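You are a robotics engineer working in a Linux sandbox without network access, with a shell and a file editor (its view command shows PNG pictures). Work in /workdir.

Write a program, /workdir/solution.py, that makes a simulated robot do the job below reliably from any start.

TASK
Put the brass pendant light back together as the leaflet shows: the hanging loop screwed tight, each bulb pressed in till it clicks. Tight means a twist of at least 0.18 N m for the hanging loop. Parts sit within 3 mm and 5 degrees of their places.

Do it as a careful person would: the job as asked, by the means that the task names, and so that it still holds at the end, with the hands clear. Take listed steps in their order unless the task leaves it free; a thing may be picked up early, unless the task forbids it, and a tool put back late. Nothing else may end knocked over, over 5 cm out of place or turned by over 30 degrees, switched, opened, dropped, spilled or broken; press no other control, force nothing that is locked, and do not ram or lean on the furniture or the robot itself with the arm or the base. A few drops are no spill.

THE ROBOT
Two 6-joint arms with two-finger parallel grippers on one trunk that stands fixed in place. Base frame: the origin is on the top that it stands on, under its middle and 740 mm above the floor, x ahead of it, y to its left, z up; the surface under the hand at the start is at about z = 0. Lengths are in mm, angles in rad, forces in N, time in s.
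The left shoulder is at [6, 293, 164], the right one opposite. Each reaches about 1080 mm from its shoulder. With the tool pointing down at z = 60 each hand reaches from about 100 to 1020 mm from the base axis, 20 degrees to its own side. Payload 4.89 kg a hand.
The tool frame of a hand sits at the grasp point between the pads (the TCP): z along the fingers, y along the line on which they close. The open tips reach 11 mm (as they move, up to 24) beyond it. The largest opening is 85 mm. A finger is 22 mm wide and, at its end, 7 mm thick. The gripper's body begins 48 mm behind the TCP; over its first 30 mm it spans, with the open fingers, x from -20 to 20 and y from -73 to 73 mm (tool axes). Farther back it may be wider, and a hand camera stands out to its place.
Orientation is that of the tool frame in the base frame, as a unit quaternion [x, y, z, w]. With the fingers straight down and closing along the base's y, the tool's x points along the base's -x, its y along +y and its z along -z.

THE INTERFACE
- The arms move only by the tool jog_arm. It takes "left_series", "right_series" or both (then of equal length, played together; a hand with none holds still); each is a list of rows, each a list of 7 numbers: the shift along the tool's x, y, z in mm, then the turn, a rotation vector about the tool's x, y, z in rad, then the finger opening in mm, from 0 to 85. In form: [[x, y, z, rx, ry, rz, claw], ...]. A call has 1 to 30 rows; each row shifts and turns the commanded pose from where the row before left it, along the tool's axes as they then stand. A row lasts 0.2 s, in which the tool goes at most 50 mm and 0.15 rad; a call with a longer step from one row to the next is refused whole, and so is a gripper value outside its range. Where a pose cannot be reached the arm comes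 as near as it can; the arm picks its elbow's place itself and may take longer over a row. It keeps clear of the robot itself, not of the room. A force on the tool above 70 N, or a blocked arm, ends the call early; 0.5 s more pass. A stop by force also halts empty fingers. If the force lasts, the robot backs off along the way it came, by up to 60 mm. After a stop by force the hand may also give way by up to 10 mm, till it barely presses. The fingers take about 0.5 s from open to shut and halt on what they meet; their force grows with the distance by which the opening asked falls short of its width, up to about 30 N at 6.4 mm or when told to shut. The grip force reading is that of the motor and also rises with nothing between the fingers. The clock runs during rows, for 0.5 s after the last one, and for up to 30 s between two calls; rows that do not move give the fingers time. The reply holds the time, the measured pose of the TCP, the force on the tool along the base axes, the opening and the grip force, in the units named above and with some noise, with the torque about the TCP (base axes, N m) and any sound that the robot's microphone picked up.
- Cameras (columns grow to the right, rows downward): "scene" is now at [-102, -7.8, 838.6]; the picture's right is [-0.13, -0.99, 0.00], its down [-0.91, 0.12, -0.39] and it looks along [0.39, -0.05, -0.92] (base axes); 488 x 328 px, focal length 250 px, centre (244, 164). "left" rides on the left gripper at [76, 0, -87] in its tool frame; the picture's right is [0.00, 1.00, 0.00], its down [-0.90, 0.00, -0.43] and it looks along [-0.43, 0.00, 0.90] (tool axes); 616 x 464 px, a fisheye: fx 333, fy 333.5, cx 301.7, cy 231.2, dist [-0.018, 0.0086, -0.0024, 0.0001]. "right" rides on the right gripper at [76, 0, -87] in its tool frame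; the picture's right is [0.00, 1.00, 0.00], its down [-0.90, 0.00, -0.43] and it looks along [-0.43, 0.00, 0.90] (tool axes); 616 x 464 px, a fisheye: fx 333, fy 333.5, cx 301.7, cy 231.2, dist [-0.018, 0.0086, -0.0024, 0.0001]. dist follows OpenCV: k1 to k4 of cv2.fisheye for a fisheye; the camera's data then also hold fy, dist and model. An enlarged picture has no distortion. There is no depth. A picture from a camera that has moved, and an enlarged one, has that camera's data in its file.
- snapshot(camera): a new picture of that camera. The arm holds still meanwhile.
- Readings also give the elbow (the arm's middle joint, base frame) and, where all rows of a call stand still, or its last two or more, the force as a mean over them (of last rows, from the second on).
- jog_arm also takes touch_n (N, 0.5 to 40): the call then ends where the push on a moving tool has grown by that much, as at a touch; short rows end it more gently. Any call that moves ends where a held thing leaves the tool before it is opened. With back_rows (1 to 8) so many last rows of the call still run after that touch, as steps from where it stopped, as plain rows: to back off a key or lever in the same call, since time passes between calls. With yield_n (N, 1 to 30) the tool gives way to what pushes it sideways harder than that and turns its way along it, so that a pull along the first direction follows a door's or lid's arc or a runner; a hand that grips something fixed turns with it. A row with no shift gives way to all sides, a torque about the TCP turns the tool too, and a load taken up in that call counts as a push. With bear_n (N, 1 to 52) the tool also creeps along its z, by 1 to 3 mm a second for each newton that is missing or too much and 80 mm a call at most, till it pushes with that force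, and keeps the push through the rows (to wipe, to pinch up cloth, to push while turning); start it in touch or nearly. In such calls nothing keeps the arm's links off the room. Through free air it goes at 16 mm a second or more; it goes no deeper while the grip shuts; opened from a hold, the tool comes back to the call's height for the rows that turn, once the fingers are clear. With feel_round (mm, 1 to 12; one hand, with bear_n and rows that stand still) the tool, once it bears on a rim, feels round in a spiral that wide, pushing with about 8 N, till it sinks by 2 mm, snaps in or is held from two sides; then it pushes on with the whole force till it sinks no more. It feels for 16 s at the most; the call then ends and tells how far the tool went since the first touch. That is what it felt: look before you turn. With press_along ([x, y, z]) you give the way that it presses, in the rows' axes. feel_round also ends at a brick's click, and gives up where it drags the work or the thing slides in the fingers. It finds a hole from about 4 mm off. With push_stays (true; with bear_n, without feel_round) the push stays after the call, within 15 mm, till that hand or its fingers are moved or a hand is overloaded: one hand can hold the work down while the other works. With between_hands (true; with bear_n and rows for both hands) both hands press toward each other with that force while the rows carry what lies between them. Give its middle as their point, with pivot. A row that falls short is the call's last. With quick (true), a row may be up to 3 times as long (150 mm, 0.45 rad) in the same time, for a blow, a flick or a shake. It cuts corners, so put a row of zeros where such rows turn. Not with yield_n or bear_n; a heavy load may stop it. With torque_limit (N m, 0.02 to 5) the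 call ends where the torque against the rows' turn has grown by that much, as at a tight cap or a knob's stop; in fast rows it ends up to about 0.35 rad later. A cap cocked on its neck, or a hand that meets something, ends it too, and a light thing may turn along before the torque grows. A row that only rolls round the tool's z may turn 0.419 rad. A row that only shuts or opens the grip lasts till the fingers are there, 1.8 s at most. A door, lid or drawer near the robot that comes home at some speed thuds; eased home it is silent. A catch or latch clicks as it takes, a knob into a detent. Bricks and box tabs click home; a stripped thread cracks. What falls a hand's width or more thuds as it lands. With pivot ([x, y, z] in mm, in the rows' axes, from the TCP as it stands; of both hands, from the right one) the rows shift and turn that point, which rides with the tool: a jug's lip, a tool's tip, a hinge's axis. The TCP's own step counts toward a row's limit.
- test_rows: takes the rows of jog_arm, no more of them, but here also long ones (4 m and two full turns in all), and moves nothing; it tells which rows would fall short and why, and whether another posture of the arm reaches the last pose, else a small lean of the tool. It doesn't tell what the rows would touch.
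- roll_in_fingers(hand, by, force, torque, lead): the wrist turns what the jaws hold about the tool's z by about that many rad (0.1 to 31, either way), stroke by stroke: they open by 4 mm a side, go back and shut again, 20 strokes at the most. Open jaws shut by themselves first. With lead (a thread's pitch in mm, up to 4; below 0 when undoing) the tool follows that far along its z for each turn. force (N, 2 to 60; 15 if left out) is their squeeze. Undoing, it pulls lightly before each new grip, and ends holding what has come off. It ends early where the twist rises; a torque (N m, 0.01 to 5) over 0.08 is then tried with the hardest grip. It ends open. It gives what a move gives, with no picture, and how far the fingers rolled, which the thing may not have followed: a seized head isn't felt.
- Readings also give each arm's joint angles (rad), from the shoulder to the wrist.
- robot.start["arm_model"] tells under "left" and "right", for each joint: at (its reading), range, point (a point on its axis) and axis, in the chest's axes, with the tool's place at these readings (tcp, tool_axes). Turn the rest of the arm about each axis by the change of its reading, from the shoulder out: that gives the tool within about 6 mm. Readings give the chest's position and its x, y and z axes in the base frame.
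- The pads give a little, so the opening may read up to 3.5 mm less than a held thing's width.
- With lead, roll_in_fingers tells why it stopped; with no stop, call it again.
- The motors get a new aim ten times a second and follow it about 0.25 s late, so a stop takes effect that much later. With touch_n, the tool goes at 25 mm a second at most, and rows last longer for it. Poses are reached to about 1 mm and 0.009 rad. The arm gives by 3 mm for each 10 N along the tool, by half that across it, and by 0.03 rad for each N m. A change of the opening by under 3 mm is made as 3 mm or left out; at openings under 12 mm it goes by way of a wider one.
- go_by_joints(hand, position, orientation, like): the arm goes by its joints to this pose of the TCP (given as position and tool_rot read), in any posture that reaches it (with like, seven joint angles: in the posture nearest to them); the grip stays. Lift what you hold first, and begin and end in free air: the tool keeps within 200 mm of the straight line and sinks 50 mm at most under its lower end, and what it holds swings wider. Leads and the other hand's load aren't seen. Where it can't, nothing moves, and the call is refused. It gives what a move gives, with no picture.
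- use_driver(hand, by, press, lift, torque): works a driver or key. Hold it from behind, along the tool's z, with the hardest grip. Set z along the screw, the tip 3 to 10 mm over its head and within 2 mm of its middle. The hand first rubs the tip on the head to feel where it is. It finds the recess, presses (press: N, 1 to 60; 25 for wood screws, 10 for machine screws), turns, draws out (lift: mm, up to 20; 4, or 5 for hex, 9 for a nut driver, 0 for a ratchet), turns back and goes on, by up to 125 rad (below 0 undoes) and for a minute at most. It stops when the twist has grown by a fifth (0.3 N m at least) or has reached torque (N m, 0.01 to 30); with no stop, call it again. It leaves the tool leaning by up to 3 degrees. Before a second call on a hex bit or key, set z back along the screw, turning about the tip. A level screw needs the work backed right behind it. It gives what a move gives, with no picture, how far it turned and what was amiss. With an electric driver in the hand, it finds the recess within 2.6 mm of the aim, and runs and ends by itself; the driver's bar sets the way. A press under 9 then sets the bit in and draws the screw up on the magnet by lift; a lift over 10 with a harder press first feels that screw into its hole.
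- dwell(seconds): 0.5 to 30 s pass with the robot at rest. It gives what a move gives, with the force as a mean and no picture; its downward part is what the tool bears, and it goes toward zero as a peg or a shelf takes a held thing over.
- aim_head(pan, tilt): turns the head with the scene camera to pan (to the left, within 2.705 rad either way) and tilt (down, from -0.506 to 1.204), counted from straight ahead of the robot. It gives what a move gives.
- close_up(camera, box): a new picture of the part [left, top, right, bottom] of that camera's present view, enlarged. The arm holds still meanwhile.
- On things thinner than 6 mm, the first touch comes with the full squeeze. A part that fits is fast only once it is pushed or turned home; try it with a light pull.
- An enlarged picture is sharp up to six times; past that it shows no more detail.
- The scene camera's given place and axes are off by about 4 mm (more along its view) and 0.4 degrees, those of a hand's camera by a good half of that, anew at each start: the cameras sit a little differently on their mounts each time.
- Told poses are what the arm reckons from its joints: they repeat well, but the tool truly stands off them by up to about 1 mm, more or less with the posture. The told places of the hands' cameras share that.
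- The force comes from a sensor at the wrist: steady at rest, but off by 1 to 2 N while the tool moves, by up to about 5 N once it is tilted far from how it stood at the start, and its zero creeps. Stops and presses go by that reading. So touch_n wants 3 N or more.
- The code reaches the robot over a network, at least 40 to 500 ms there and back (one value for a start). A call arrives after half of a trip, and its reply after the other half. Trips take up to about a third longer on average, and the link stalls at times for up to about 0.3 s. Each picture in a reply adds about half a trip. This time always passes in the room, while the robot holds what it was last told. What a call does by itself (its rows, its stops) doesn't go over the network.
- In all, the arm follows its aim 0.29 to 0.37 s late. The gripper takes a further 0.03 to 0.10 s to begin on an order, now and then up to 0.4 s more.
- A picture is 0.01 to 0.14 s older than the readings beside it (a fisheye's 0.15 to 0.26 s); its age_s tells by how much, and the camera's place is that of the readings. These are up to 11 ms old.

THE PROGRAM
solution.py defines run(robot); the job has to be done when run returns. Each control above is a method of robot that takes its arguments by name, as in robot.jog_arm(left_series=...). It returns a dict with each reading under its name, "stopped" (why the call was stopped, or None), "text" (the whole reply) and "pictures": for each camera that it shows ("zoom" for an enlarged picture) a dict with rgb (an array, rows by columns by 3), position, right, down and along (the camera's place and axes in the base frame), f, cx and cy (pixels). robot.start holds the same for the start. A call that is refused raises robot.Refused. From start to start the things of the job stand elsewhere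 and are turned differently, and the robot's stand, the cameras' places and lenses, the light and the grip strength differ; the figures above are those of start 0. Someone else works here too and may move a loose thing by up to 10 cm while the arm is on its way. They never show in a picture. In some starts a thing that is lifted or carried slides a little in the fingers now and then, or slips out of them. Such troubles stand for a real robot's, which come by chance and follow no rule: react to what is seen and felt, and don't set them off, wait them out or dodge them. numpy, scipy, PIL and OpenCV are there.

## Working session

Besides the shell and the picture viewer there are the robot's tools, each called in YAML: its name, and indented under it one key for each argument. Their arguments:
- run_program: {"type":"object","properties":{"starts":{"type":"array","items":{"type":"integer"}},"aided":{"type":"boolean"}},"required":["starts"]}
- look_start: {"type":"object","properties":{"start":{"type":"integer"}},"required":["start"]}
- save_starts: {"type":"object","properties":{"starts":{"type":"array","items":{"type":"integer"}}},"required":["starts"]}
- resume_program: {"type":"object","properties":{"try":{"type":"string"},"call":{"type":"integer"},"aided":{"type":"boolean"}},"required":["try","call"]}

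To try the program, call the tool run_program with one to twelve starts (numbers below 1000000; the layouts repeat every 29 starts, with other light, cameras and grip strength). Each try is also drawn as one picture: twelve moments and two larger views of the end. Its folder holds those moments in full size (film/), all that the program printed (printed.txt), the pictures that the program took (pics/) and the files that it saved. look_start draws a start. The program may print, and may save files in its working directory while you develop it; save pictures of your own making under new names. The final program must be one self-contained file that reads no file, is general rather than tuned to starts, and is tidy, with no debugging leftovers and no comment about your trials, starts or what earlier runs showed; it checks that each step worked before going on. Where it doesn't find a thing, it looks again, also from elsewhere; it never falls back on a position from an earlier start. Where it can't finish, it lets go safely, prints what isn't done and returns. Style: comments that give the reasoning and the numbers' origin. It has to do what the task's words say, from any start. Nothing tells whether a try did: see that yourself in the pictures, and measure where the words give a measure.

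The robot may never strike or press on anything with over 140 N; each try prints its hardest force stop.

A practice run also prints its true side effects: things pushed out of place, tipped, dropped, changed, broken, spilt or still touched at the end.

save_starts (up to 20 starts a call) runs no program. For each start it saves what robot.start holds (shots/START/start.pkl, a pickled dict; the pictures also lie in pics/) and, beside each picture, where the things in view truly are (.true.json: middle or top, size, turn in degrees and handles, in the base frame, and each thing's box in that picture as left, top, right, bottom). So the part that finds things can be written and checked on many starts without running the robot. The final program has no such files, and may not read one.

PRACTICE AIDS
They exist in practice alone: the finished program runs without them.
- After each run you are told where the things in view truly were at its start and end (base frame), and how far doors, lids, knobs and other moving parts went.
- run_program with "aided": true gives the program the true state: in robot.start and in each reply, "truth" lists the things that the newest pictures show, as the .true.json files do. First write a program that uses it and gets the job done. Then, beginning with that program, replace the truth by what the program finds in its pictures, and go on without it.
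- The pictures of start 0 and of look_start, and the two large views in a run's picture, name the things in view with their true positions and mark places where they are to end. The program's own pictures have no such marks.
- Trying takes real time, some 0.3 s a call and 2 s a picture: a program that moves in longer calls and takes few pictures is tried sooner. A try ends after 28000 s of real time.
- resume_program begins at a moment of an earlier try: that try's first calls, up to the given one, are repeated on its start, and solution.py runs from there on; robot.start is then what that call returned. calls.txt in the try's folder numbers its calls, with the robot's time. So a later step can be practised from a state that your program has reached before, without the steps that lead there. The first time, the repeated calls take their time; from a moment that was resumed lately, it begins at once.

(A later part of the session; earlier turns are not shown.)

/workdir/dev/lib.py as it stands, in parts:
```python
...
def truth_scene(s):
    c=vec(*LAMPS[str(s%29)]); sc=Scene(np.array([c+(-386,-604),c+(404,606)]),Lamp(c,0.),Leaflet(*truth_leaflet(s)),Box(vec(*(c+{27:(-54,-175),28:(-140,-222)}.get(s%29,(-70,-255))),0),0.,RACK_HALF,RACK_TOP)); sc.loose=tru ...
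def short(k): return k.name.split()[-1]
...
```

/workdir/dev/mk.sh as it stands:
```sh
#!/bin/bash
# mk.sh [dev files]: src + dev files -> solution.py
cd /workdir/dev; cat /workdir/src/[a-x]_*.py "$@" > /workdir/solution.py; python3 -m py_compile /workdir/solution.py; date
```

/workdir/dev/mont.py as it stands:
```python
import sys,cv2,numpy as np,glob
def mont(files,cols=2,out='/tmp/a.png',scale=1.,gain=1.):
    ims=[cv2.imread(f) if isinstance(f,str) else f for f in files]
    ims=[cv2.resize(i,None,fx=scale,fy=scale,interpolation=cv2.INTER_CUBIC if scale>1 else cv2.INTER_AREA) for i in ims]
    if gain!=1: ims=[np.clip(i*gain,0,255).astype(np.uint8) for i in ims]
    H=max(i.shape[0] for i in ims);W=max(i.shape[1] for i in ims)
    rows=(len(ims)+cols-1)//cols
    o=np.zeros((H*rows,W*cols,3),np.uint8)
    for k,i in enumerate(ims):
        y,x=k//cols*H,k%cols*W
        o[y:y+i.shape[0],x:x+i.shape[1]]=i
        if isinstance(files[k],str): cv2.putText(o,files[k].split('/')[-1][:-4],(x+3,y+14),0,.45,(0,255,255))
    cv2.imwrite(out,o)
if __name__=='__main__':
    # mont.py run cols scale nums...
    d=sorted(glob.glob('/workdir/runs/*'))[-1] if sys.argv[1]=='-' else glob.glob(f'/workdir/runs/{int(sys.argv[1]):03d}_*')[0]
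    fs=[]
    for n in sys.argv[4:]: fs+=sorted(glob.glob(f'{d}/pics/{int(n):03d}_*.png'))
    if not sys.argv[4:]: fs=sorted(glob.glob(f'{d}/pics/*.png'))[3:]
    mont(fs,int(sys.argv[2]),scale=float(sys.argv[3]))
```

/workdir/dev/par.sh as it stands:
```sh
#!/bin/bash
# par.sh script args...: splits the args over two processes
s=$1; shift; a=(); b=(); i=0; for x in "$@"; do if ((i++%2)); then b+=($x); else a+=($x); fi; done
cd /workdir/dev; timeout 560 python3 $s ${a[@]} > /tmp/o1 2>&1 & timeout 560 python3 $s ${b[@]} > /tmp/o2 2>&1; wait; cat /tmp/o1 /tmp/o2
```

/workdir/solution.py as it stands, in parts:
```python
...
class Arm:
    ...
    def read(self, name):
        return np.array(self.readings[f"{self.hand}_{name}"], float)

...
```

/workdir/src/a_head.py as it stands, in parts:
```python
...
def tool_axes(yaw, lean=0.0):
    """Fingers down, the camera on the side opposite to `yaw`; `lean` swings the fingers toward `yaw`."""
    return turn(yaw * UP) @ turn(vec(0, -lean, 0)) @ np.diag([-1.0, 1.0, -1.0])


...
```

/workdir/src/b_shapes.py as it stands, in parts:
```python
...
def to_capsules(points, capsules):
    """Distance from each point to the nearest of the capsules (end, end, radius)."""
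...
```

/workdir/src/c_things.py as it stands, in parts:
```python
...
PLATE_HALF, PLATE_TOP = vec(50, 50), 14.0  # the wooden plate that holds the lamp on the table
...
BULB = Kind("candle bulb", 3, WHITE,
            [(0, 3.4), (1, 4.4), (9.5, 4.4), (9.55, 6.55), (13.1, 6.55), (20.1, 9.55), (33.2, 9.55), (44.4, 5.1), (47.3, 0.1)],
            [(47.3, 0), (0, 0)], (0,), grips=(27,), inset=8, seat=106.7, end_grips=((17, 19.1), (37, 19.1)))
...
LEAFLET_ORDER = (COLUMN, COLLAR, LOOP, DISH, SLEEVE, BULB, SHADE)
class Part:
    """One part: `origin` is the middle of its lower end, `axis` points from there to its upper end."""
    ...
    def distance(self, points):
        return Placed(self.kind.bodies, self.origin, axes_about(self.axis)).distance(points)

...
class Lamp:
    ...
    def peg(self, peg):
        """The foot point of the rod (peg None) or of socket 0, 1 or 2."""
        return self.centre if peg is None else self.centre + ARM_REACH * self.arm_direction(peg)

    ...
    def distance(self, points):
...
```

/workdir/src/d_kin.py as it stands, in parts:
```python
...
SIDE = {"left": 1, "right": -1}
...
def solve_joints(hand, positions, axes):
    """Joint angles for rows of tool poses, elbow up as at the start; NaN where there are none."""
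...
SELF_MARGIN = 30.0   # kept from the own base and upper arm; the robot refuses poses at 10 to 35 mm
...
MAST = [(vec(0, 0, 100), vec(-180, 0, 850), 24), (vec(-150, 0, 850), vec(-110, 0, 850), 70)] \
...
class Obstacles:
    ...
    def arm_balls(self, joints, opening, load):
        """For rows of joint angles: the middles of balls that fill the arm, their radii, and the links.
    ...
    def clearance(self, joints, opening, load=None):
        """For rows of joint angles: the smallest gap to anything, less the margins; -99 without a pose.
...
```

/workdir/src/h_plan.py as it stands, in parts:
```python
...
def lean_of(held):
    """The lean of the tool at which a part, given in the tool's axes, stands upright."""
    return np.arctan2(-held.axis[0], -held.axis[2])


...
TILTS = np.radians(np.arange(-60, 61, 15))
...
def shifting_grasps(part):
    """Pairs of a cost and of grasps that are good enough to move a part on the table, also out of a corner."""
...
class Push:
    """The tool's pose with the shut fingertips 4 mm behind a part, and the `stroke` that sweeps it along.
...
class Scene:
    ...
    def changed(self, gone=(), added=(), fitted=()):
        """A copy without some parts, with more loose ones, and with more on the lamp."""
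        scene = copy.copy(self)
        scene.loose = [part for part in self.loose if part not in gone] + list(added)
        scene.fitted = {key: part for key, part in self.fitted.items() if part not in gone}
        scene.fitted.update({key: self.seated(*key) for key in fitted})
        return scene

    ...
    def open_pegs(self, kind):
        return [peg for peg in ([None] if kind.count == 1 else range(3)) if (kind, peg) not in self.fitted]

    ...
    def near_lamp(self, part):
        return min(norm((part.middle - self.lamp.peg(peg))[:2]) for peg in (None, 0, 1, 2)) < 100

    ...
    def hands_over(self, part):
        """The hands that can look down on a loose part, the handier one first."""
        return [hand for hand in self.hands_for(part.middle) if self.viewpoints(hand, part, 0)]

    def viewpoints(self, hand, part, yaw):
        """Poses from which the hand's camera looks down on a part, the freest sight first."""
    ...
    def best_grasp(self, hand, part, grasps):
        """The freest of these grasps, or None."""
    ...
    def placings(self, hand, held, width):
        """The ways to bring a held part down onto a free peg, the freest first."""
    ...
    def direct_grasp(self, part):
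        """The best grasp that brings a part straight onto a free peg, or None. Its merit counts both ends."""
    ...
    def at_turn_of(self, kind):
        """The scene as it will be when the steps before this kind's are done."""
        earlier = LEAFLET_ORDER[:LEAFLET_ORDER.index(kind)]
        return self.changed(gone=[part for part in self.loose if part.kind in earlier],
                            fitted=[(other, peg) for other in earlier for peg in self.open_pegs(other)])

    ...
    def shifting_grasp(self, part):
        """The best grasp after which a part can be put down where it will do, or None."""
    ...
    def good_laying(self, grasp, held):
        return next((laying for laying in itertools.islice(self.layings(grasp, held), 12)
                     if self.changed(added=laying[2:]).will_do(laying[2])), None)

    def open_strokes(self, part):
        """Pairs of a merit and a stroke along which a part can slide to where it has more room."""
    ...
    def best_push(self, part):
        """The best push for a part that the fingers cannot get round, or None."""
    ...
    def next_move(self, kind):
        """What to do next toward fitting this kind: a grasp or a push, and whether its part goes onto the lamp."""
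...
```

```bash
cd /workdir/dev; ./par.sh p1.py $(seq 0 28) | sort -n | cut -c1-260
```

```text
  o.append(f"[{short(kind)}>{short(p.kind)} {g.hand[0]} w{g.width:.0f} t{np.degrees(np.arccos(-g.axes[2,2])):.0f} g{g.gap:.1f} by{norm(l[2].middle-p.middle):.0f}]")
/workdir/dev/p1.py:16: RuntimeWarning: invalid value encountered in arccos
0 loop:l-92m10g4p7 dish:r-30m14g3p17 [bulb>bulb r w19 t30 g6.9 by107] 60s
1 [column>loop r w26 t30 g2.7 by263] loop:r107m15g7p6 bulb:r45m11g2p9 38s
2 loop:r-107m15g7p6 39s
3 [column>shade l w58 t0 g4.8 by125] loop:r62m20g7p7 31s
4 [column>bulb l w19 t30 g6.5 by192] [column>bulb r w19 t17 g6.5 by294] loop:r77m19g7p7 38s
5 loop:r-107m15g6p6 dish:l-30m15g7p3 42s
6 loop:r-92m19g7p7 [bulb>bulb r w19 t46 g6.7 by403] 35s
7 [column>bulb r w19 t15 g5.0 by275] loop:r-92m16g6p7 37s
8 loop:r-77m19g7p7 bulb:r-90m14g7p9 25s
9 loop:r77m18g7p7 35s
10 [column>PUSH loop r [-39. -22.] z42 t15 g2.5 b7] loop:r-92m19g7p7 56s
11 [column>bulb r w19 t34 g2.3 by301] loop:r-107m18g7p6 30s
12 [column>shade l w58 t0 g6.8 by174] loop:r-92m15g6p7 bulb:r-105m13g3p8 25s
13 [column>sleeve l w24 t30 g3.5 by307] [column>bulb l w19 t23 g4.4 by366] [loop>loop r w26 t8 g6.3 by445] loop:r-92m16g6p7 46s
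14 [column>bulb l w19 t30 g6.6 by162] [column>loop l w26 t33 g5.6 by209] loop:l-92m19g7p7 41s
15 [column>shade l w58 t0 g4.7 by125] [column>dish r w6 t0 g2.5 by333] [column>bulb r w19 t30 g6.9 by411] loop:r-92m17g6p7 [bulb>bulb r w47 t45 g6.9 by180] 37s
16 [column>shade l w58 t0 g4.7 by149] [column>bulb r w47 t15 g2.9 by296] loop:r107m17g7p6 32s
17 loop:r107m18g7p6 20s
18 [column>shade r w58 t0 g4.6 by220] loop:r62m19g7p7 33s
19 [column>sleeve l w24 t0 g5.0 by223] [column>bulb r w19 t23 g6.3 by237] loop:r-77m20g7p7 33s
20 [column>bulb l w19 t23 g2.6 by182] loop:r-107m16g6p6 40s
21 [column>bulb r w19 t34 g3.2 by352] loop:r62m19g7p7 30s
22 [column>bulb l w19 t9 g5.0 by197] [loop>loop r w26 t22 g6.0 by319] loop:r62m20g7p7 37s
23 loop:r62m20g7p7 23s
24 loop:r62m20g7p7 37s
25 loop:r62m20g7p7 bulb:r-45m10g4p9 bulb:r45m13g2p9 22s
27 [column>bulb l w19 tnan g6.9 by119] loop:r-92m18g6p7 26s
```

```bash
cd /workdir/dev; ./par.sh p1.py 26 28 | cut -c1-200; ./mk.sh; cd ..; awk 'length>120' solution.py | wc -l; awk 'length>130' solution.py | wc -l; awk 'length>140' solution.py | wc -l; python3 - <<'E'
import re,ast,collections
s=open('/workdir/solution.py').read(); t=ast.parse(s)
words=collections.Counter(re.findall(r'[A-Za-z_]\w*',re.sub(r'#.*','',s)))
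for n in ast.walk(t):
    if isinstance(n,(ast.FunctionDef,ast.ClassDef)) and words[n.name]<2 and not n.name.startswith('__'): print('unused',n.name)
    if isinstance(n,ast.Name) and isinstance(n.ctx,ast.Store) and words[n.id]<2: print('unused var',n.id,n.lineno)
    if isinstance(n,ast.Attribute) and isinstance(n.ctx,ast.Store) and words[n.attr]<2: print('unused attr',n.attr,n.lineno)
    if isinstance(n,ast.FunctionDef):
        names=collections.Counter(x.id for x in ast.walk(n) if isinstance(x,ast.Name) and isinstance(x.ctx,ast.Load))
        for x in ast.walk(n):
            if isinstance(x,ast.Name) and isinstance(x.ctx,ast.Store) and not names[x.id] and x.id!='_': print('local',n.name,x.id)
        for a in n.args.args:
            if not names[a.arg] and a.arg!='self': print('arg',n.name,a.arg)
E
which black autopep8 yapf ruff pyflakes flake8 2>/dev/null; python3 -c "import black" 2>&1 | tail -1
```

```text
26 loop:r77m19g7p7 [bulb>shade r w58 t0 g6.8 by67] **no way was found to take the candle bulb** 110s
28 loop:r-92m19g7p7 60s
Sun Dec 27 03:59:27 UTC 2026
60
15
1
local shape_scores total
local shape_scores total
ModuleNotFoundError: No module named 'black'
```

```bash
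cd /workdir; cat src/b_shapes.py src/f_camera.py src/g_find.py
```

```text
# ----------------------------------------------------------------------------------------------
# Shapes
# ----------------------------------------------------------------------------------------------

CIRCLE = headings(np.arange(24) * np.pi / 12)
WIRE_GAP = 1.5  # bodies are painted as closed wires that lie this far apart


def to_capsules(points, capsules):
    """Distance from each point to the nearest of the capsules (end, end, radius)."""
    nearest = np.full(points.shape[:-1], np.inf)
    for start, end, radius in capsules:
        if np.ndim(start) > 1:  # a link that moves along with the rows of points
            start, end = start[:, None], end[:, None]
        along, offset = end - start, points - start
        share = np.clip((offset * along).sum(-1) / np.maximum((along * along).sum(-1), 1e-9), 0, 1)
        nearest = np.minimum(nearest, norm(offset - share[..., None] * along) - radius)
    return nearest


class Solid:
    """A body that is round about its z axis, from the corners (height, radius) of its cut face."""

    CELL, MARGIN = 0.2, 95.0  # the margin is more than the thickest link of an arm needs

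    def __init__(self, *corners):
        self.corners = np.array(corners, float)
        self.wires = np.array([height * UP + max(radius - WIRE_GAP / 2, 0) * CIRCLE
                               for start, end in zip(self.corners, np.roll(self.corners, -1, 0))
                               for height, radius in np.linspace(start, end, int(norm(end - start) / WIRE_GAP) + 1, False)])
        # The distance from the body is kept as a table over height and radius.
        self.low = self.corners[:, 0].min() - self.MARGIN
        cells = np.round((self.corners[:, ::-1] - vec(0, self.low)) / self.CELL).astype(np.int32)
        body = cv2.fillPoly(np.zeros(cells.max(0)[::-1] + int(self.MARGIN / self.CELL), np.uint8), [cells], 1)
        outside, inside = (cv2.distanceTransform(mask, cv2.DIST_L2, cv2.DIST_MASK_PRECISE) for mask in (1 - body, body))
        self.distances = self.CELL * (outside - np.maximum(inside - 1, 0))

    def distance(self, points):
        """How far points lie outside the body, up to MARGIN; below 0 inside."""
        row = np.clip((points[..., 2] - self.low) / self.CELL + 0.5, 0, self.distances.shape[0] - 1)
        column = np.minimum(np.hypot(points[..., 0], points[..., 1]) / self.CELL + 0.5, self.distances.shape[1] - 1)
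        return self.distances[row.astype(int), column.astype(int)]

    def edges(self, camera, spacing=1.5):
        """Points and directions on the creases and on the outline as seen from `camera`, hidden ones too."""
        corners, bearing, away = self.corners, np.arctan2(camera[1], camera[0]), max(norm(camera[:2]), 1e-6)
        sides = np.roll(corners, -1, 0) - corners
        normals = unit(np.stack([-sides[:, 1], sides[:, 0]], 1))
        points, directions = [np.zeros((0, 3))], [np.zeros((0, 3))]
        for (height, radius), side, normal, before in zip(corners, sides, normals, np.roll(normals, 1, 0)):
            if radius > 0:
                angles = np.linspace(0, 2 * np.pi, int(2 * np.pi * radius / spacing), endpoint=False)
                facing = [n[0] * (camera[2] - height) + n[1] * (away * np.cos(angles) - radius) for n in (before, normal)]
                crease = normal @ before < 0.75
                angles = bearing + angles[(facing[0] * facing[1] < 0) | crease & (np.maximum(*facing) > 0)]
                points.append(radius * headings(angles) + height * UP)
                directions.append(headings(angles + np.pi / 2))
            if abs(normal[1]) > 1e-6 and max(radius, radius + side[1]) > 0:
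                cosine = (normal[1] * radius + normal[0] * (height - camera[2])) / (normal[1] * away)
                count = int(norm(side) / spacing + 0.5)
                for sign in (-1, 1) if abs(cosine) < 1 and count else ():
                    out = heading(bearing + sign * np.arccos(cosine))
                    run = side[0] * UP + side[1] * out
                    points.append(radius * out + height * UP + np.outer((np.arange(count) + 0.5) / count, run))
                    directions.append(np.tile(unit(run), (count, 1)))
        return np.vstack(points), np.vstack(directions)


class Ring:
    """The ring of the hanging loop, in the plane of y and z."""

    def __init__(self, height, radius, tube):
        self.middle, self.radius, self.tube = height * UP, radius, tube
        self.wires = np.array([self.middle + vec(x, 0, 0) + (radius + out) * CIRCLE[:, [2, 0, 1]]
                               for x, out, _ in (tube - WIRE_GAP / 2) * CIRCLE[::2]])

    def distance(self, points):
        return np.hypot(norm((points - self.middle)[..., 1:]) - self.radius, points[..., 0]) - self.tube

    def edges(self, camera, spacing=1.5):
        outward = headings(np.arange(0, 2 * np.pi, spacing / self.radius))[:, [2, 0, 1]]
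        line, directions = self.middle + self.radius * outward, np.cross(vec(1, 0, 0), outward)
        aside = self.tube * unit(np.cross(directions, camera - line))
        return np.vstack([line + aside, line - aside]), np.vstack([directions, directions])


class Box:
    """A box that stands on the table."""

    def __init__(self, centre, yaw, half, top):
        self.centre, self.axes, self.half, self.top = centre, turn(yaw * UP), half, top

    def distance(self, points):
        local = (points - self.centre) @ self.axes
        over = np.concatenate([abs(local[:, :2]) - self.half, local[:, 2:] - self.top], 1)
        return norm(np.maximum(over, 0)) + np.minimum(over.max(1), 0)

    def wires(self):
        square, half = np.clip(2 * CIRCLE, -1, 1), self.half - WIRE_GAP / 2
        top = [square * (*(half - inset), 0) + self.top * UP for inset in np.arange(0, half.min(), WIRE_GAP)]
        sides = [square * (*half, 0) + height * UP for height in np.arange(0, self.top, WIRE_GAP)]
        return self.centre + np.array(top + sides) @ self.axes.T


class Placed:
    """Bodies at a place in the room."""

    def __init__(self, bodies, origin, axes=np.eye(3)):
        self.bodies, self.origin, self.axes = bodies, origin, axes

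    def distance(self, points):
        found = np.full(len(points), Solid.MARGIN)
        near = (abs(points[:, 0] - self.origin[0]) < 200) & (abs(points[:, 1] - self.origin[1]) < 200)
        if near.any():
            local = (points[near] - self.origin) @ self.axes
            found[near] = np.min([body.distance(local) for body in self.bodies], 0)
        return found


# ----------------------------------------------------------------------------------------------
# Pictures
# ----------------------------------------------------------------------------------------------

# A hand camera's nominal place and axes (right, down, along) in the tool's axes, and its lens.
MOUNT = vec(75.7, 0, -87)
MOUNT_AXES = np.array([[0, 1, 0], [-0.9028, 0, -0.43], [-0.43, 0, 0.9028]]).T


class Picture:
    """A picture with its camera: a pinhole, or a fisheye where `dist` is given."""

    def __init__(self, data):
        self.rgb = np.asarray(data["rgb"], np.float32)
        self.position = np.array(data["position"], float)
        self.axes = np.array([data["right"], data["down"], data["along"]], float).T
        self.focal, self.centre = vec(data["f"], data.get("fy", data["f"])), vec(data["cx"], data["cy"])
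        self.dist = data.get("dist")
        self.size = vec(self.rgb.shape[1], self.rgb.shape[0])

    def placed(self, position, axes):
        """The same picture with its camera at another pose, as for another frame of reference."""
        moved = copy.copy(self)
        moved.position, moved.axes = position, axes
        return moved

    def bent(self, angle):
        return np.polyval([*self.dist[::-1], 1], angle ** 2)

    def project(self, points):
        local = (points - self.position) @ self.axes
        if self.dist is None:
            return local[..., :2] / np.maximum(local[..., 2:], 1e-6) * self.focal + self.centre
        angle = np.arctan2(norm(local[..., :2]), local[..., 2])
        return unit(local[..., :2]) * (angle * self.bent(angle))[..., None] * self.focal + self.centre

    def rays(self, pixels):
        flat = (pixels - self.centre) / self.focal
        angle = np.arctan(norm(flat))
        if self.dist is not None:
            for _ in range(5):
                angle = norm(flat) / self.bent(angle)
        return np.concatenate([unit(flat) * np.sin(angle)[..., None], np.cos(angle)[..., None]], -1) @ self.axes.T

    def shows(self, pixels, border=2):
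        return ((pixels >= border) & (pixels <= self.size - 1 - border)).all(-1)

    def box(self, points, margin):
        """A square for close_up round these points, kept inside the picture."""
        pixels = self.project(points)
        low, high = pixels.min(0), pixels.max(0)
        # An enlarged picture is sharp up to six times, so a smaller box would gain nothing.
        side = np.clip((high - low).max() + 2 * margin, self.size[0] / 6, self.size[1] - 2)
        corner = np.clip((low + high - side) / 2, 0, self.size - 1 - side)
        return [int(v) for v in (*corner, *(corner + side))]


def sample(image, pixels):
    """The image between its pixels; zero outside."""
    flat = pixels.reshape(-1, 2).astype(np.float32)
    count = len(flat)
    flat = np.resize(flat, (count // 1000 + 1, 1000, 2))
    values = cv2.remap(image, flat, None, cv2.INTER_LINEAR, borderMode=cv2.BORDER_CONSTANT)
    return values.reshape(-1, *image.shape[2:])[:count].reshape(*pixels.shape[:-1], *image.shape[2:])


def edge_field(image, blur):
    """For each pixel (a, b, c): an edge with the normal (x, y) scores a x² + b x y + c y², up to 1.

    The colour gradient is measured against the strongest one close by, so that a faint outline
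    counts about as much as a glint, and against the picture's own grain.
    """
    smooth = cv2.GaussianBlur(image, (0, 0), blur)
    x, y = (cv2.Sobel(smooth, cv2.CV_32F, *order, scale=blur / 8) for order in ((1, 0), (0, 1)))
    field = np.dstack([(x * x).sum(2), 2 * (x * y).sum(2), (y * y).sum(2)])
    power = field[..., 0] + field[..., 2]
    width = 2 * int(1.5 * blur + 0.5) + 1
    peak = cv2.dilate(power, cv2.getStructuringElement(cv2.MORPH_ELLIPSE, (width, width)))
    return field / (peak + 8 * np.percentile(power[::4, ::4], 35) + 3)[..., None]


def fit_outline(picture, outline, posed, reach, levers):
    """Moves a model till its edges lie on the picture's. Returns its values and the share of edges found.

    outline(camera): points on the edges that a camera at that place sees, and the edges' directions
    posed(values):   the model's origin and axes for some values, all zero at the first guess
    reach, levers:   for each value how far to search, and how many mm of edge one unit of it moves
    """
    values, reach, levers = np.zeros(len(reach)), np.array(reach, float), np.array(levers, float)
    per_mm = picture.focal[0] / norm(posed(values)[0] - picture.position)
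    # The steps shrink from about a sixth of the reach to a fraction of a pixel.
    step = max((reach * levers).max() / (12 if len(reach) < 3 else 6), 0.5 / per_mm)
    counts, fields = np.ceil(reach * levers / step).astype(int), {}
    candidates = [values]
    while True:
        blur = round(max(1.3, 0.65 * step * per_mm), 1)
        if blur not in fields:
            fields[blur] = edge_field(picture.rgb, blur)
        moves = np.array(list(itertools.product(*(range(-n, n + 1) for n in counts)))) * step / levers
        found = []
        for values in candidates:
            origin, axes = posed(values)
            points, directions = outline((picture.position - origin) @ axes)

            def seen(change, shift=0.0):
                origin, axes = posed(values + change)
                return picture.project(origin + (points + shift) @ axes.T)

            pixels = seen(0)
            x, y = unit(seen(0, 0.1 * directions) - pixels).T
            weights = np.stack([y * y, -x * y, x * x], 1).astype(np.float32)
            slopes = np.array([(seen(change) - seen(-change)) / (2 * change.sum()) for change in np.diag(1 / levers)])
            shown = max(picture.shows(pixels).sum(), len(pixels) / 2, 1)
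            scores = (sample(fields[blur], pixels + np.tensordot(moves, slopes, 1)) * weights).sum((1, 2)) / shown
            # The best few separate peaks are followed up, as the first steps are coarse.
            for _ in range(3 if len(candidates) == 1 and step * per_mm > 2.5 else 1):
                best = scores.argmax()
                found.append((scores[best], values + moves[best]))
                scores[(abs(moves - moves[best]) * levers).max(1) < 2.1 * step] = -1
        found.sort(key=lambda pair: -pair[0])
        if step * per_mm < 0.3:
            return found[0][1], float(found[0][0])
        candidates = [values for _, values in found[:3 if step * per_mm > 2.5 else 1]]
        step, counts = step / 2, np.full(len(reach), 3 if len(reach) < 4 else 2)


def outline_of(bodies, screens=(), spacing=1.5):
    """The outline function for fit_outline: the edges of `bodies` that neither they nor `screens` hide."""
    def outline(camera):
        points, directions = (np.vstack(found) for found in zip(*(body.edges(camera, spacing) for body in bodies)))
        sight = points[:, None] + unit(camera - points)[:, None] * np.r_[0:6:0.5, 6:70:1.0, 70:120:2.0][:, None]
        # A line of sight that only grazes a surface counts as free.
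        hidden = np.any([(body.distance(sight) < -0.15).any(1) for body in (*bodies, *screens)], 0)
        return points[~hidden], directions[~hidden]
    return outline


def find_mount(picture, opening):
    """A hand camera's true place and axes in the tool's axes, from the light strips on the pads' sides.

    The strips lie 11 mm to the camera's side of the tool, 1.45 to 6.65 mm behind the pads' faces,
    and end 37 mm behind the fingertips.
    """
    tip, half = fingertip(opening), opening / 2
    points, outward = [], []
    for side in (-1, 1):
        for y, out in ((1.45, -side), (6.65, side)):
            points += [(11, side * (half + y), z) for z in np.linspace(tip - 34, tip - 11, 24)]
            outward += [(0, out, 0)] * 24
        points += [(11, side * (half + y), tip - 37) for y in np.linspace(2.8, 5.4, 6)]
        outward += [(0, 0, -1)] * 6
    points, outward, grey = np.array(points), np.array(outward, float), picture.rgb.mean(2)

    def camera(error):
        return picture.placed(MOUNT + error[:3], turn(error[3:6]) @ MOUNT_AXES)

    pixels = camera(np.zeros(6)).project(points)
    along = unit(camera(np.zeros(6)).project(points + 0.1 * np.cross(outward, vec(1, 0, 0))) - pixels)
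    normals = along[:, ::-1] * vec(1, -1)
    normals *= np.sign(((camera(np.zeros(6)).project(points + 0.1 * outward) - pixels) * normals).sum(1))[:, None]

    # First the shift at which the edges have most contrast. Only the strips' ends hold it lengthwise, so they count double.
    shifts = np.array(list(itertools.product(np.arange(-8, 8.1, 0.5), repeat=3))) @ MOUNT_AXES.T
    pixels = camera(np.zeros(6)).project(points[::2] - shifts[:, None])
    contrast = np.minimum(sample(grey, pixels - 2 * normals[::2]) - sample(grey, pixels + 2 * normals[::2]), 60)
    error = np.r_[shifts[(contrast @ (1 + abs(outward[::2, 2]))).argmax()], 0, 0, 0, 0]
    for reach in (4, 2.5, 2):
        offsets = np.arange(-reach - 3, reach + 3.01, 0.25)
        pixels = camera(error).project(points)
        fall = -gaussian_filter1d(sample(grey, pixels[:, None] + offsets[:, None] * normals[:, None]), 4, axis=1, order=1)
        fall[:, abs(offsets) > reach] = 0
        weight = np.maximum(fall - 0.5 * fall.max(1, keepdims=True), 0) * (abs(offsets - offsets[fall.argmax(1), None]) < 2)
        edges = pixels + normals * (weight @ offsets / np.maximum(weight.sum(1), 1e-9))[:, None]

        def misfit(error):
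            # error[6] lets blur widen the strips. The mount is off by some 2.5 mm and 0.003 rad.
            off = ((camera(error).project(points) - edges) * normals).sum(1) + error[6]
            return np.r_[off / 0.4, error[:3] / 2.5, error[3:6] / 0.003, error[6] / 0.3]

        error = least_squares(misfit, error, loss="soft_l1").x
    if np.median(abs(misfit(error))) > 1.5:
        raise Trouble("the pads are not seen clearly")
    return camera(error).position, camera(error).axes


# ----------------------------------------------------------------------------------------------
# Finding things: their shapes are matched to their colours, in several pictures at once
# ----------------------------------------------------------------------------------------------

CELL = 4.0
TABLE_GRID = np.stack(np.meshgrid(np.arange(-220, 800, CELL), np.arange(-820, 820, CELL), [0.0], indexing="ij"), -1)[:, :, 0]


def tint_of(picture):
    """The picture's colours against those of the table close by, and where the table shows."""
    red, green, blue = cv2.split(np.log(cv2.GaussianBlur(picture.rgb, (0, 0), 0.8) + 6))
    tint = np.dstack([green, red - green, blue - green])
    small = cv2.resize(tint, None, fx=1 / 8, fy=1 / 8, interpolation=cv2.INTER_AREA)
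    # The table's green is the commonest colour among those that light and cameras can make of it.
    greens = small[(abs(small[..., 1:] - (-0.11, -0.17)) < 0.115).all(-1)]
    if len(greens) < 20:
        raise Trouble("the table is not in the picture")
    table = np.median(greens, 0)
    for blur, tolerance in ((12, 0.07), (5, 0.045)):
        weight = (norm((small - table)[..., 1:]) < tolerance).astype(np.float32)[..., None]
        table = (cv2.GaussianBlur(small * weight, (0, 0), blur) + 0.01 * table) \
            / (cv2.GaussianBlur(weight, (0, 0), blur)[..., None] + 0.01)
    return tint - cv2.resize(table.astype(np.float32), tint.shape[1::-1], interpolation=cv2.INTER_LINEAR)


class View:
    """A picture sorted by colour. `free` marks where it shows the table, or unknown things on it."""

    def __init__(self, picture, robot):
        self.picture, self.tint = picture, tint_of(picture)
        self.free, self.matches = np.ones(self.tint.shape[:2], np.uint8), {}
        self.cover_balls(robot)

    def layers(self, colour):
        """For each pixel: whether it is free and has this colour, and whether it is free."""
        if colour not in self.matches:
            self.matches[colour] = colour.match(self.tint)
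        return np.dstack([self.matches[colour] * self.free, self.free.astype(np.float32)])

    def scale(self, point):
        """Pixels for each mm at this point."""
        return self.picture.focal[0] / norm(point - self.picture.position)

    def paint(self, wires, grow=0.0):
        """The pixels of a body, grown by so many mm."""
        mask = np.zeros_like(self.free)
        wires = wires[((wires - self.picture.position) @ self.picture.axes[:, 2] > 10).all(1)]
        if len(wires):
            pixels = np.clip(self.picture.project(wires), -9999, 9999)
            thickness = max(1, round((WIRE_GAP + 2 * grow) * self.scale(wires.mean((0, 1)))))
            cv2.polylines(mask, list(np.round(16 * pixels).astype(np.int32)), True, 1, thickness, cv2.LINE_8, 4)
        return mask

    def cover(self, wires, grow=2.0):
        self.free[self.paint(wires, grow) > 0] = 0

    def cover_balls(self, balls):
        balls = balls[(balls[:, :3] - self.picture.position) @ self.picture.axes[:, 2] > 10]
        # The fisheye draws a ball up to a fifth wider near its edge.
        for pixel, radius in zip(self.picture.project(balls[:, :3]), 1.2 * balls[:, 3] * self.scale(balls[:, :3]) + 3):
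            cv2.circle(self.free, np.clip(pixel, -9999, 9999).astype(int).tolist(), int(radius), 0, -1)

    def cover_floor(self, table):
        rows, columns = np.indices(np.array(self.free.shape) // 4) * 4 + 1.5
        rays = self.picture.rays(np.dstack([columns, rows]))
        places = self.picture.position[:2] - self.picture.position[2] * rays[..., :2] / np.minimum(rays[..., 2:], -1e-3)
        inside = ((places > table[0]) & (places < table[1])).all(-1).astype(np.uint8)
        self.free *= cv2.resize(inside, self.free.shape[::-1], interpolation=cv2.INTER_NEAREST)


def colour_map(views, colour, height, blur):
    """Over the table's grid: how much of what the views show at this height has the colour."""
    places = TABLE_GRID + height * UP
    total = sum(sample(view.layers(colour), view.picture.project(places)) for view in views)
    total = cv2.GaussianBlur(total, (0, 0), blur / CELL)
    return total[..., 0] / (total[..., 1] + 0.3)


def patches_of(views, colour, height, blur, count):
    """The places on the table where most of a colour shows at this height, the strongest first."""
    share = colour_map(views, colour, height, blur)
    peaks = (share >= cv2.dilate(share, np.ones((5, 5), np.uint8))) & (share > 0.12)
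    return TABLE_GRID[peaks][np.argsort(-share[peaks])[:count]]


def shape_scores(layers, wires, shifts):
    """For each shift of a body: the share of its pixels that have the colour, less that of a band round it.

    layers: pairs of a view and its layers for that colour. Also returns how much of the body is in
    sight, 1 being about 600 pixels; with too little the score is drawn toward 0.
    """
    middle, sums = wires.mean((0, 1)), np.zeros((2, len(shifts), 2))
    for view, layer in layers:
        centre, scale = view.picture.project(middle), view.scale(middle)
        if not view.picture.shows(centre, -25 * scale):
            continue
        body = view.paint(wires)
        inner, outer = (cv2.dilate(body, np.ones((2 * reach + 1,) * 2, np.uint8)) for reach in (1, int(2.5 + 3 * scale)))
        moves = view.picture.project(middle + shifts) - centre
        for total, mask in zip(sums, (body, outer - inner)):
            if mask.any():
                pixels = cv2.findNonZero(mask)[:, 0]
                some = pixels[np.linspace(0, len(pixels) - 1, 150).astype(int)]
                total += sample(layer, some + moves[:, None]).mean(1) * np.sqrt(len(pixels)) / 25
    inside, outside = sums[..., 0] / (sums[..., 1] + 0.2)
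    return inside - outside, sums[0, :, 1]


def square(reach, step):
    steps = np.arange(-reach, reach + step / 2, step)
    return np.array([(x, y, 0) for x in steps for y in steps])


def best_pose(views, colour, wires_at, place, yaws, reach):
    """Searches round `place` and over the yaws for a body's best match. Returns (score, place, yaw)."""
    layers = [(view, view.layers(colour)) for view in views]
    step, yaw_step = reach / 4, yaws[1] - yaws[0] if len(yaws) > 1 else 0
    while True:
        shifts = square(4 * step, step)
        scores = np.array([shape_scores(layers, wires_at(place, yaw), shifts)[0] for yaw in yaws])
        which, where = np.unravel_index(scores.argmax(), scores.shape)
        place, yaw = place + shifts[where], yaws[which]
        if step < 1 or scores.max() < 0.15:
            return scores.max(), place, yaw
        step, yaw_step = step / 2.6, yaw_step / 2.6
        yaws = yaw + yaw_step * np.arange(-2, 3) if yaw_step else yaws


def find_table(views):
    """The table's lowest and highest x and y."""
    green = colour_map(views, GREEN, 0, 3) > 0.4
    rows, columns = (np.flatnonzero(green.sum(axis) > 40)[[0, -1]] for axis in (1, 0))
    return TABLE_GRID[rows, columns, :2]


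def find_lamp(views):
    """The lamp, or None. Its arms repeat every third of a turn and its plate every quarter."""
    found = []
    for place in patches_of(views, BRASS_OR_WOOD, 30, 28, 2):
        _, place, yaw = best_pose(views, BRASS_OR_WOOD, lambda at, yaw: Lamp(at, yaw).wires(), place, np.arange(-6, 6) * np.pi / 18, 20)
        found += [best_pose(views, BRASS_OR_WOOD, lambda at, yaw: Lamp(at, yaw).wires(), place, [yaw + third * 2 * np.pi / 3], 3)
                  for third in range(3)]
    score, place, yaw = max(found, key=lambda pose: pose[0], default=(0, None, None))
    return Lamp(place, yaw) if score > 0.45 else None


def find_rack(views):
    """The wooden rack that the bulbs came from, or None."""
    score, place, yaw = max((best_pose(views, WOOD, lambda at, yaw: Box(at, yaw, RACK_HALF, RACK_TOP).wires(), place,
                                       np.arange(-9, 9) * np.pi / 18, 40) for place in patches_of(views, WOOD, RACK_TOP, 22, 5)),
                            key=lambda pose: pose[0], default=(0, None, None))
    return Box(place, yaw, RACK_HALF, RACK_TOP) if score > 0.45 else None


def find_leaflet(views):
    """The leaflet, or None: a sheet that is white just inside its lower and side edges, and not outside."""
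    slope, layers = unit(vec(LEAFLET_DEPTH, 0, LEAFLET_TOP)), [view.layers(WHITE) for view in views]

    def marks(inset):
        low = [max(inset, 0) * slope + vec(min(inset, 0), y, 0) for y in np.linspace(-190, 190, 16)]
        return low + [up * slope + vec(0, side * (LEAFLET_HALF - inset), 0) for side in (-1, 1) for up in range(20, 170, 20)]

    def score(edges, yaw, inset):
        points = edges[:, None, None] + np.array([marks(inset), marks(-inset)]) @ turn(yaw * UP).T
        total = sum(sample(layer, view.picture.project(points)).sum(2) for view, layer in zip(views, layers))
        return (total[..., 0] / (total[..., 1] + 10)) @ vec(1, -1)

    edges, yaws, inset = TABLE_GRID[90::6, ::6].reshape(-1, 3), np.arange(-3, 4) * 0.12, 20
    for _ in range(4):
        scores = np.array([score(edges, yaw, inset) for yaw in yaws])
        which, where = np.unravel_index(scores.argmax(), scores.shape)
        edge, yaw = edges[where], yaws[which]
        edges, yaws, inset = edge + square(1.5 * inset, inset / 3), yaw + (yaws - yaws[3]) / 2.5, max(inset / 2, 4)
    return Leaflet(edge, yaw) if scores.max() > 0.3 else None


def match_part(views, kind, place, rise, yaws, reach):
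    """The best match of a part that rests in this way near `place`: (score, part)."""
    if abs(rise) > 1 and kind is not LOOP:
        yaws = [0.0]
    score, place, yaw = best_pose(views, kind.colour, lambda at, yaw: kind.resting(at, rise, yaw).wires(), place, yaws, reach)
    return score, kind.resting(place, rise, yaw)


def score_of(views, part):
    """A part's score where it is thought to be, and how much of it would be in sight there."""
    scores, sight = shape_scores([(view, view.layers(part.kind.colour)) for view in views], part.wires(), square(3, 1.5))
    return scores.max(), sight.min()


def find_parts(views, known, counts, any_rest):
    """Brings the list of loose parts up to date from these views; their pixels get covered.

    known:    the parts as last seen. They are kept unless their place is in sight and empty.
    counts:   how many of each kind lie on the table
    any_rest: whether things may have fallen and rest in other ways than the usual one
    """
    seen, unseen = [], []

    def accept(part):
        seen.append(part)
        for view in views:
            view.cover(part.wires())

    # Tall things go first, as they hide others.
    for part in sorted(known, key=lambda part: -part.middle[2]):
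        score, sight = score_of(views, part)
        if score > 0.42:
            accept(part)
        elif sight < 0.6 or score > 0.25:
            unseen.append(part)
            for view in views:
                view.cover(part.wires())
    for kinds in ((COLUMN,), (DISH,), (SHADE,), (SLEEVE,), (BULB,), (COLLAR, LOOP)):
        def wanted(kind):
            return counts[kind] - sum(part.kind is kind for part in seen)

        candidates = [match_part(views, kind, place, rise, np.arange(16) * np.pi / 8, 6 + 0.6 * kind.radius)
                      for kind in kinds if wanted(kind)
                      for rise in (kind.rests if any_rest else kind.rests[:1])
                      for place in patches_of(views, kind.colour, kind.resting(UP, rise).middle[2], kind.radius / 2, wanted(kind) + 3)]
        for score, part in sorted(candidates, key=lambda pair: -pair[0]):
            if wanted(part.kind) and score > 0.42 and score_of(views, part)[0] > 0.42:
                # If none is missing, this can only be one from out of sight that was moved, by 10 cm at most.
                alike = sorted((other for other in unseen if other.kind is part.kind), key=lambda other: norm(other.middle - part.middle))
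                if len(alike) == wanted(part.kind):
                    if norm(alike[0].middle - part.middle) > 115:
                        continue
                    unseen.remove(alike[0])
                accept(part)
    return seen + unseen
```

```bash
cd /workdir/dev; sed -n '/def truth_scene/,/^def /p' lib.py | head -30; cat > q2.py <<'E'
from lib import *
sc=truth_scene(26)
print('lamp',sc.lamp.centre,sc.lamp.yaw,[sc.lamp.peg(i) for i in range(3)],'rack',sc.rack.centre,np.degrees(np.arctan2(sc.rack.axes[1,0],sc.rack.axes[0,0])),'leaflet',sc.leaflet.edge)
for p in sc.loose: print(short(p.kind),p.middle,round(np.degrees(p.yaw)), sc.near_lamp(p))
E
python3 q2.py; ls ../shots/26/pics
```

```text
def truth_scene(s):
    c=vec(*LAMPS[str(s%29)]); sc=Scene(np.array([c+(-386,-604),c+(404,606)]),Lamp(c,0.),Leaflet(*truth_leaflet(s)),Box(vec(*(c+{27:(-54,-175),28:(-140,-222)}.get(s%29,(-70,-255))),0),0.,RACK_HALF,RACK_TOP)); sc.loose=truth_parts(s); return sc
def short(k): return k.name.split()[-1]
lamp [250. -80.   0.] 0.0 [array([355., -80.,   0.]), array([197.5 ,  10.93,   0.  ]), array([ 197.5 , -170.93,    0.  ])] rack [ 180. -335.    0.] 0.0 leaflet [452.5 220.    0. ]
dish [231.  161.    7.1] 0 False
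sleeve [  7.   248.    22.25] 0 False
shade [ 425.  -370.    49.9] 0 False
dish [308.   33.    7.1] 0 False
sleeve [276.   355.    22.25] 0 False
shade [ 278.  -237.    49.9] 0 False
dish [136.  -84.    7.1] 0 False
sleeve [ 314.   -127.     22.25] 0 True
shade [ 496.  -229.    49.9] 0 False
column [366. 121.  35.] 0 False
collar [450. -33.  10.] 0 False
bulb [ 269.   -372.      9.55] -92 False
bulb [ 105.   -161.      9.55] 159 True
bulb [ 183.   -208.      9.55] 120 True
loop [ 376.  -211.     9.3] 97 False
000_left.json
000_left.png
000_left.true.json
000_right.json
000_right.png
000_right.true.json
000_scene.json
000_scene.png
000_scene.true.json
```

```bash
cd /workdir/dev; cat > q3.py <<'E'
from lib import *
sc=truth_scene(26); t=time.time(); n=0
def info(sc):
    for p in sc.loose:
        if p.kind is BULB:
            g=sc.at_turn_of(BULB).direct_grasp(p); print('   bulb',p.middle,p.ready,g and (g.hand,round(g.merit,1),round(g.gap,1),round(np.degrees(lean_of(g.held)))))
info(sc)
for p in sc.loose:
    if p.kind is BULB and sc.near_lamp(p):
        g=sc.shifting_grasp(p); print('shift',p.middle,g and (g.hand,g.merit,g.gap)); u=sc.best_push(p); print('push',u and (u.hand,u.stroke))
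try:
    for kind in LEAFLET_ORDER:
        while sc.open_pegs(kind):
            if kind is BULB: info(sc)
            g,on=sc.next_move(kind); p=g.part; rest=sc.changed(gone=[p]); n+=1
            if isinstance(g,Push): q=Part(p.kind,p.origin+g.stroke*.9,p.axis); sc=rest.changed(added=[q]); print('push',p.middle)
            elif on:
                pl=rest.placings(g.hand,g.held,g.width)[0]; sc=rest.changed(fitted=[(kind,pl.peg)])
                if kind is BULB: print('fit',p.middle,pl.peg,g.hand,g.merit)
            else: l=rest.good_laying(g,g.held); sc=rest.changed(added=[l[2]]); print('shift',short(p.kind),p.middle,l[2].middle)
except Trouble as e: print(e)
E
python3 q3.py
```

```text
   bulb [ 269.   -372.      9.55] False ('right', np.float64(19.6), np.float64(6.8), 75)
   bulb [ 105.   -161.      9.55] False ('right', np.float64(19.8), np.float64(6.9), 60)
   bulb [ 183.   -208.      9.55] False None
shift [ 105.   -161.      9.55] ('right', np.float64(12.418834961787418), np.float64(6.90000057220459))
push None
shift [ 183.   -208.      9.55] None
push None
   bulb [ 269.   -372.      9.55] False ('right', np.float64(19.6), np.float64(6.8), 75)
   bulb [ 105.   -161.      9.55] True ('right', np.float64(19.8), np.float64(6.9), 60)
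   bulb [ 183.   -208.      9.55] False None
fit [ 105.   -161.      9.55] 1 right 19.762391548708443
   bulb [ 269.   -372.      9.55] False ('right', np.float64(19.6), np.float64(6.8), 75)
   bulb [ 183.   -208.      9.55] False None
fit [ 269.   -372.      9.55] 0 right 19.642300637059584
   bulb [ 183.   -208.      9.55] False None
shift shade [ 278.  -237.    49.9] [ 300.  -300.    49.9]
   bulb [ 183.   -208.      9.55] False None
no way was found to take the candle bulb
```

```bash
cd /workdir/dev; cat > q4.py <<'E'
from lib import *
sc=truth_scene(26)
p=[p for p in sc.loose if p.kind is BULB][2]
print(sc.hands_over(p),[len(sc.viewpoints(h,p,0)) for h in SIDE])
for hand in SIDE:
    room=sc.changed(gone=[p]).room(hand)
    res=[]
    for cost,fam in shifting_grasps(p):
        joints=solve_joints(hand,[g.position for g in fam],np.array([g.axes for g in fam]))
        gaps=room.clearance(joints,fam[0].width+6)
        i=gaps.argmax(); 
        if gaps[i]>-3:
            g=sc.best_grasp(hand,p,fam)
            res.append((round(gaps[i],1),round(fam[i].width),fam[i].axes[:,2].round(2),g and round(g.gap,1)))
    print(hand); [print('  ',r) for r in sorted(res,key=lambda r:-r[0])[:8]]
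print([(round(m,1),s.round()) for m,s in sc.open_strokes(p)])
E
python3 q4.py
```

```text
['right', 'left'] [4, 7]
left
right
   (np.float64(1.2), 19, array([-0.25,  0.15, -0.96]), None)
   (np.float64(-1.2), 19, array([-0.25,  0.15, -0.96]), None)
[(np.float64(0.1), array([-45.,   0.,   0.])), (np.float64(1.4), array([-43., -12.,   0.])), (np.float64(-1.6), array([-39., -22.,   0.]))]
```

```bash
cd /workdir/dev; cat > q4.py <<'E'
from lib import *
sc=truth_scene(26)
p=[p for p in sc.loose if p.kind is BULB][2]
def why(room,j,opening):
    pts,rad,links,ih,iw=room.arm_balls(j,opening,None); pad=rad+10*(np.arange(len(rad))>=ih)
    o=[]
    for th in room.things:
        g=th.distance(pts[0])-pad; i=g.argmin()
        if g[i]<6: o.append((type(th).__name__[:5]+getattr(getattr(th,'kind',0),'name','')[-6:],round(float(g[i]),1),int(i),pts[0][i].round().tolist()))
    few=np.flatnonzero((rad>9)|(np.arange(len(rad))%4==0)); w=few[few<iw]
    o.append(('own',round(float((to_capsules(pts[:,w],links[:3])-rad[w]).min()-SELF_MARGIN),1)))
    o.append(('mast',round(float((to_capsules(pts[0],MAST)-pad).min()),1)))
    return o
for hand in SIDE:
    room=sc.changed(gone=[p]).room(hand)
    res=[]
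    for cost,fam in shifting_grasps(p):
        joints=solve_joints(hand,[g.position for g in fam],np.array([g.axes for g in fam]))
        gaps=room.clearance(joints,fam[0].width+6)
        i=gaps.argmax(); 
        if gaps[i]>-50: res.append((round(float(gaps[i]),1),round(fam[i].width),fam[i].axes[:,2].round(2),why(room,joints[i:i+1],fam[0].width+6)))
    print(hand); [print('  ',r) for r in sorted(res,key=lambda r:-r[0])[:6]]
    res=[]
    for (merit, stroke), quarter, tilt, height in itertools.product(sc.open_strokes(p), range(4), TILTS[1:-1], (2, PLATE_TOP + 2.5)):
        push = Push(p, stroke, tool_axes(np.arctan2(stroke[1], stroke[0]) + quarter * np.pi / 2, tilt), height)
        if push.bite>6:
            joints = solve_joints(hand, np.linspace(push.position, push.position + push.stroke, 7), push.axes)
            g=room.clearance(joints,0); i=g.argmin()
            if g[i]>-50: res.append((round(float(g[i]),1),int(i),stroke[:2].round(),push.axes[:,2].round(2),why(room,joints[i:i+1],0)))
    print(' push'); [print('  ',r) for r in sorted(res,key=lambda r:-r[0])[:4]]
E
python3 q4.py
```

```text
left
   (-8.3, 19, array([ 0.17, -0.72, -0.68]), [('Lamp', -7.4, 136, [195.0, -166.0, 44.0]), ('own', 176.1), ('mast', -8.3)])
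   (-8.3, 19, array([ 0.17, -0.72, -0.68]), [('Lamp', -7.4, 52, [195.0, -166.0, 44.0]), ('Parts dish', 1.7, 171, [115.0, -71.0, 40.0]), ('own', 176.1), ('mast', -8.3)])
   (-8.4, 19, array([ 0.25, -0.43, -0.87]), [('Lamp', -8.4, 51, [206.0, -172.0, 47.0]), ('own', 216.4), ('mast', 24.2)])
   (-8.5, 19, array([-0.26, -0.15, -0.96]), [('Lamp', -7.6, 61, [205.0, -178.0, 62.0]), ('own', 246.4), ('mast', 112.7)])
   (-10.4, 19, array([ 0.17, -0.72, -0.68]), [('Lamp', -9.8, 124, [197.0, -172.0, 41.0]), ('own', 182.0), ('mast', -10.4)])
   (-10.4, 19, array([ 0.17, -0.72, -0.68]), [('Lamp', -9.8, 40, [197.0, -172.0, 41.0]), ('Parts dish', 3.6, 171, [120.0, -80.0, 40.0]), ('own', 182.0), ('mast', -10.4)])
 push
   (-13.8, 0, array([-45.,   0.]), array([-0.  , -0.5 , -0.87]), [('Lamp', -13.8, 152, [195.0, -162.0, 82.0]), ('own', 207.1), ('mast', 66.5)])
   (-14.0, 6, array([-39., -22.]), array([-0.61, -0.35, -0.71]), [('Lamp', -14.0, 154, [206.0, -175.0, 70.0]), ('Part shade', -8.9, 155, [248.0, -217.0, 86.0]), ('own', 240.2), ('mast', 138.7)])
   (-14.2, 0, array([-45.,   0.]), array([-0.  , -0.71, -0.71]), [('Lamp', -14.2, 129, [199.0, -169.0, 62.0]), ('own', 185.7), ('mast', 41.3)])
   (-14.2, 0, array([-45.,   0.]), array([-0.  , -0.71, -0.71]), [('Lamp', -14.2, 61, [199.0, -169.0, 62.0]), ('own', 185.7), ('mast', 41.3)])
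right
   (1.2, 19, array([-0.25,  0.15, -0.96]), [('Lamp', 1.2, 61, [206.0, -195.0, 68.0]), ('Part shade', 4.3, 159, [246.0, -199.0, 105.0]), ('own', 22.1), ('mast', 145.6)])
   (-1.2, 19, array([-0.25,  0.15, -0.96]), [('Lamp', -1.2, 168, [192.0, -187.0, 131.0]), ('Part shade', 4.3, 155, [246.0, -199.0, 105.0]), ('own', 22.1), ('mast', 176.3)])
   (-3.2, 19, array([ 0.,  0., -1.]), [('Lamp', -0.8, 129, [195.0, -195.0, 65.0]), ('own', -3.2), ('mast', 158.9)])
   (-3.2, 19, array([ 0.,  0., -1.]), [('Lamp', -0.8, 61, [195.0, -195.0, 65.0]), ('own', -3.2), ('mast', 115.2)])
   (-3.3, 19, array([-0.38,  0.08, -0.92]), [('Lamp', -3.3, 168, [210.0, -181.0, 129.0]), ('Part shade', -1.2, 155, [260.0, -196.0, 96.0]), ('own', 56.4), ('mast', 177.3)])
   (-4.7, 19, array([-0.38,  0.08, -0.92]), [('Lamp', 5.4, 61, [216.0, -195.0, 65.0]), ('Part shade', -4.7, 168, [245.0, -255.0, 108.0]), ('own', 56.4), ('mast', 153.9)])
 push
   (-7.4, 0, array([-45.,   0.]), array([ 0.,  0., -1.]), [('Lamp', -2.0, 137, [203.0, -193.0, 65.0]), ('Part shade', -7.4, 67, [266.0, -215.0, 88.0]), ('own', 13.5), ('mast', 148.1)])
   (-8.0, 2, array([-43., -12.]), array([ 0.,  0., -1.]), [('Lamp', -8.0, 61, [201.0, -187.0, 65.0]), ('own', 9.3), ('mast', 119.0)])
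   (-10.0, 6, array([-39., -22.]), array([ 0.,  0., -1.]), [('Lamp', -7.4, 73, [192.0, -187.0, 64.0]), ('own', -10.0), ('mast', 105.1)])
   (-10.0, 6, array([-39., -22.]), array([ 0.,  0., -1.]), [('Lamp', -7.4, 141, [192.0, -187.0, 64.0]), ('own', -10.0), ('mast', 148.8)])
```

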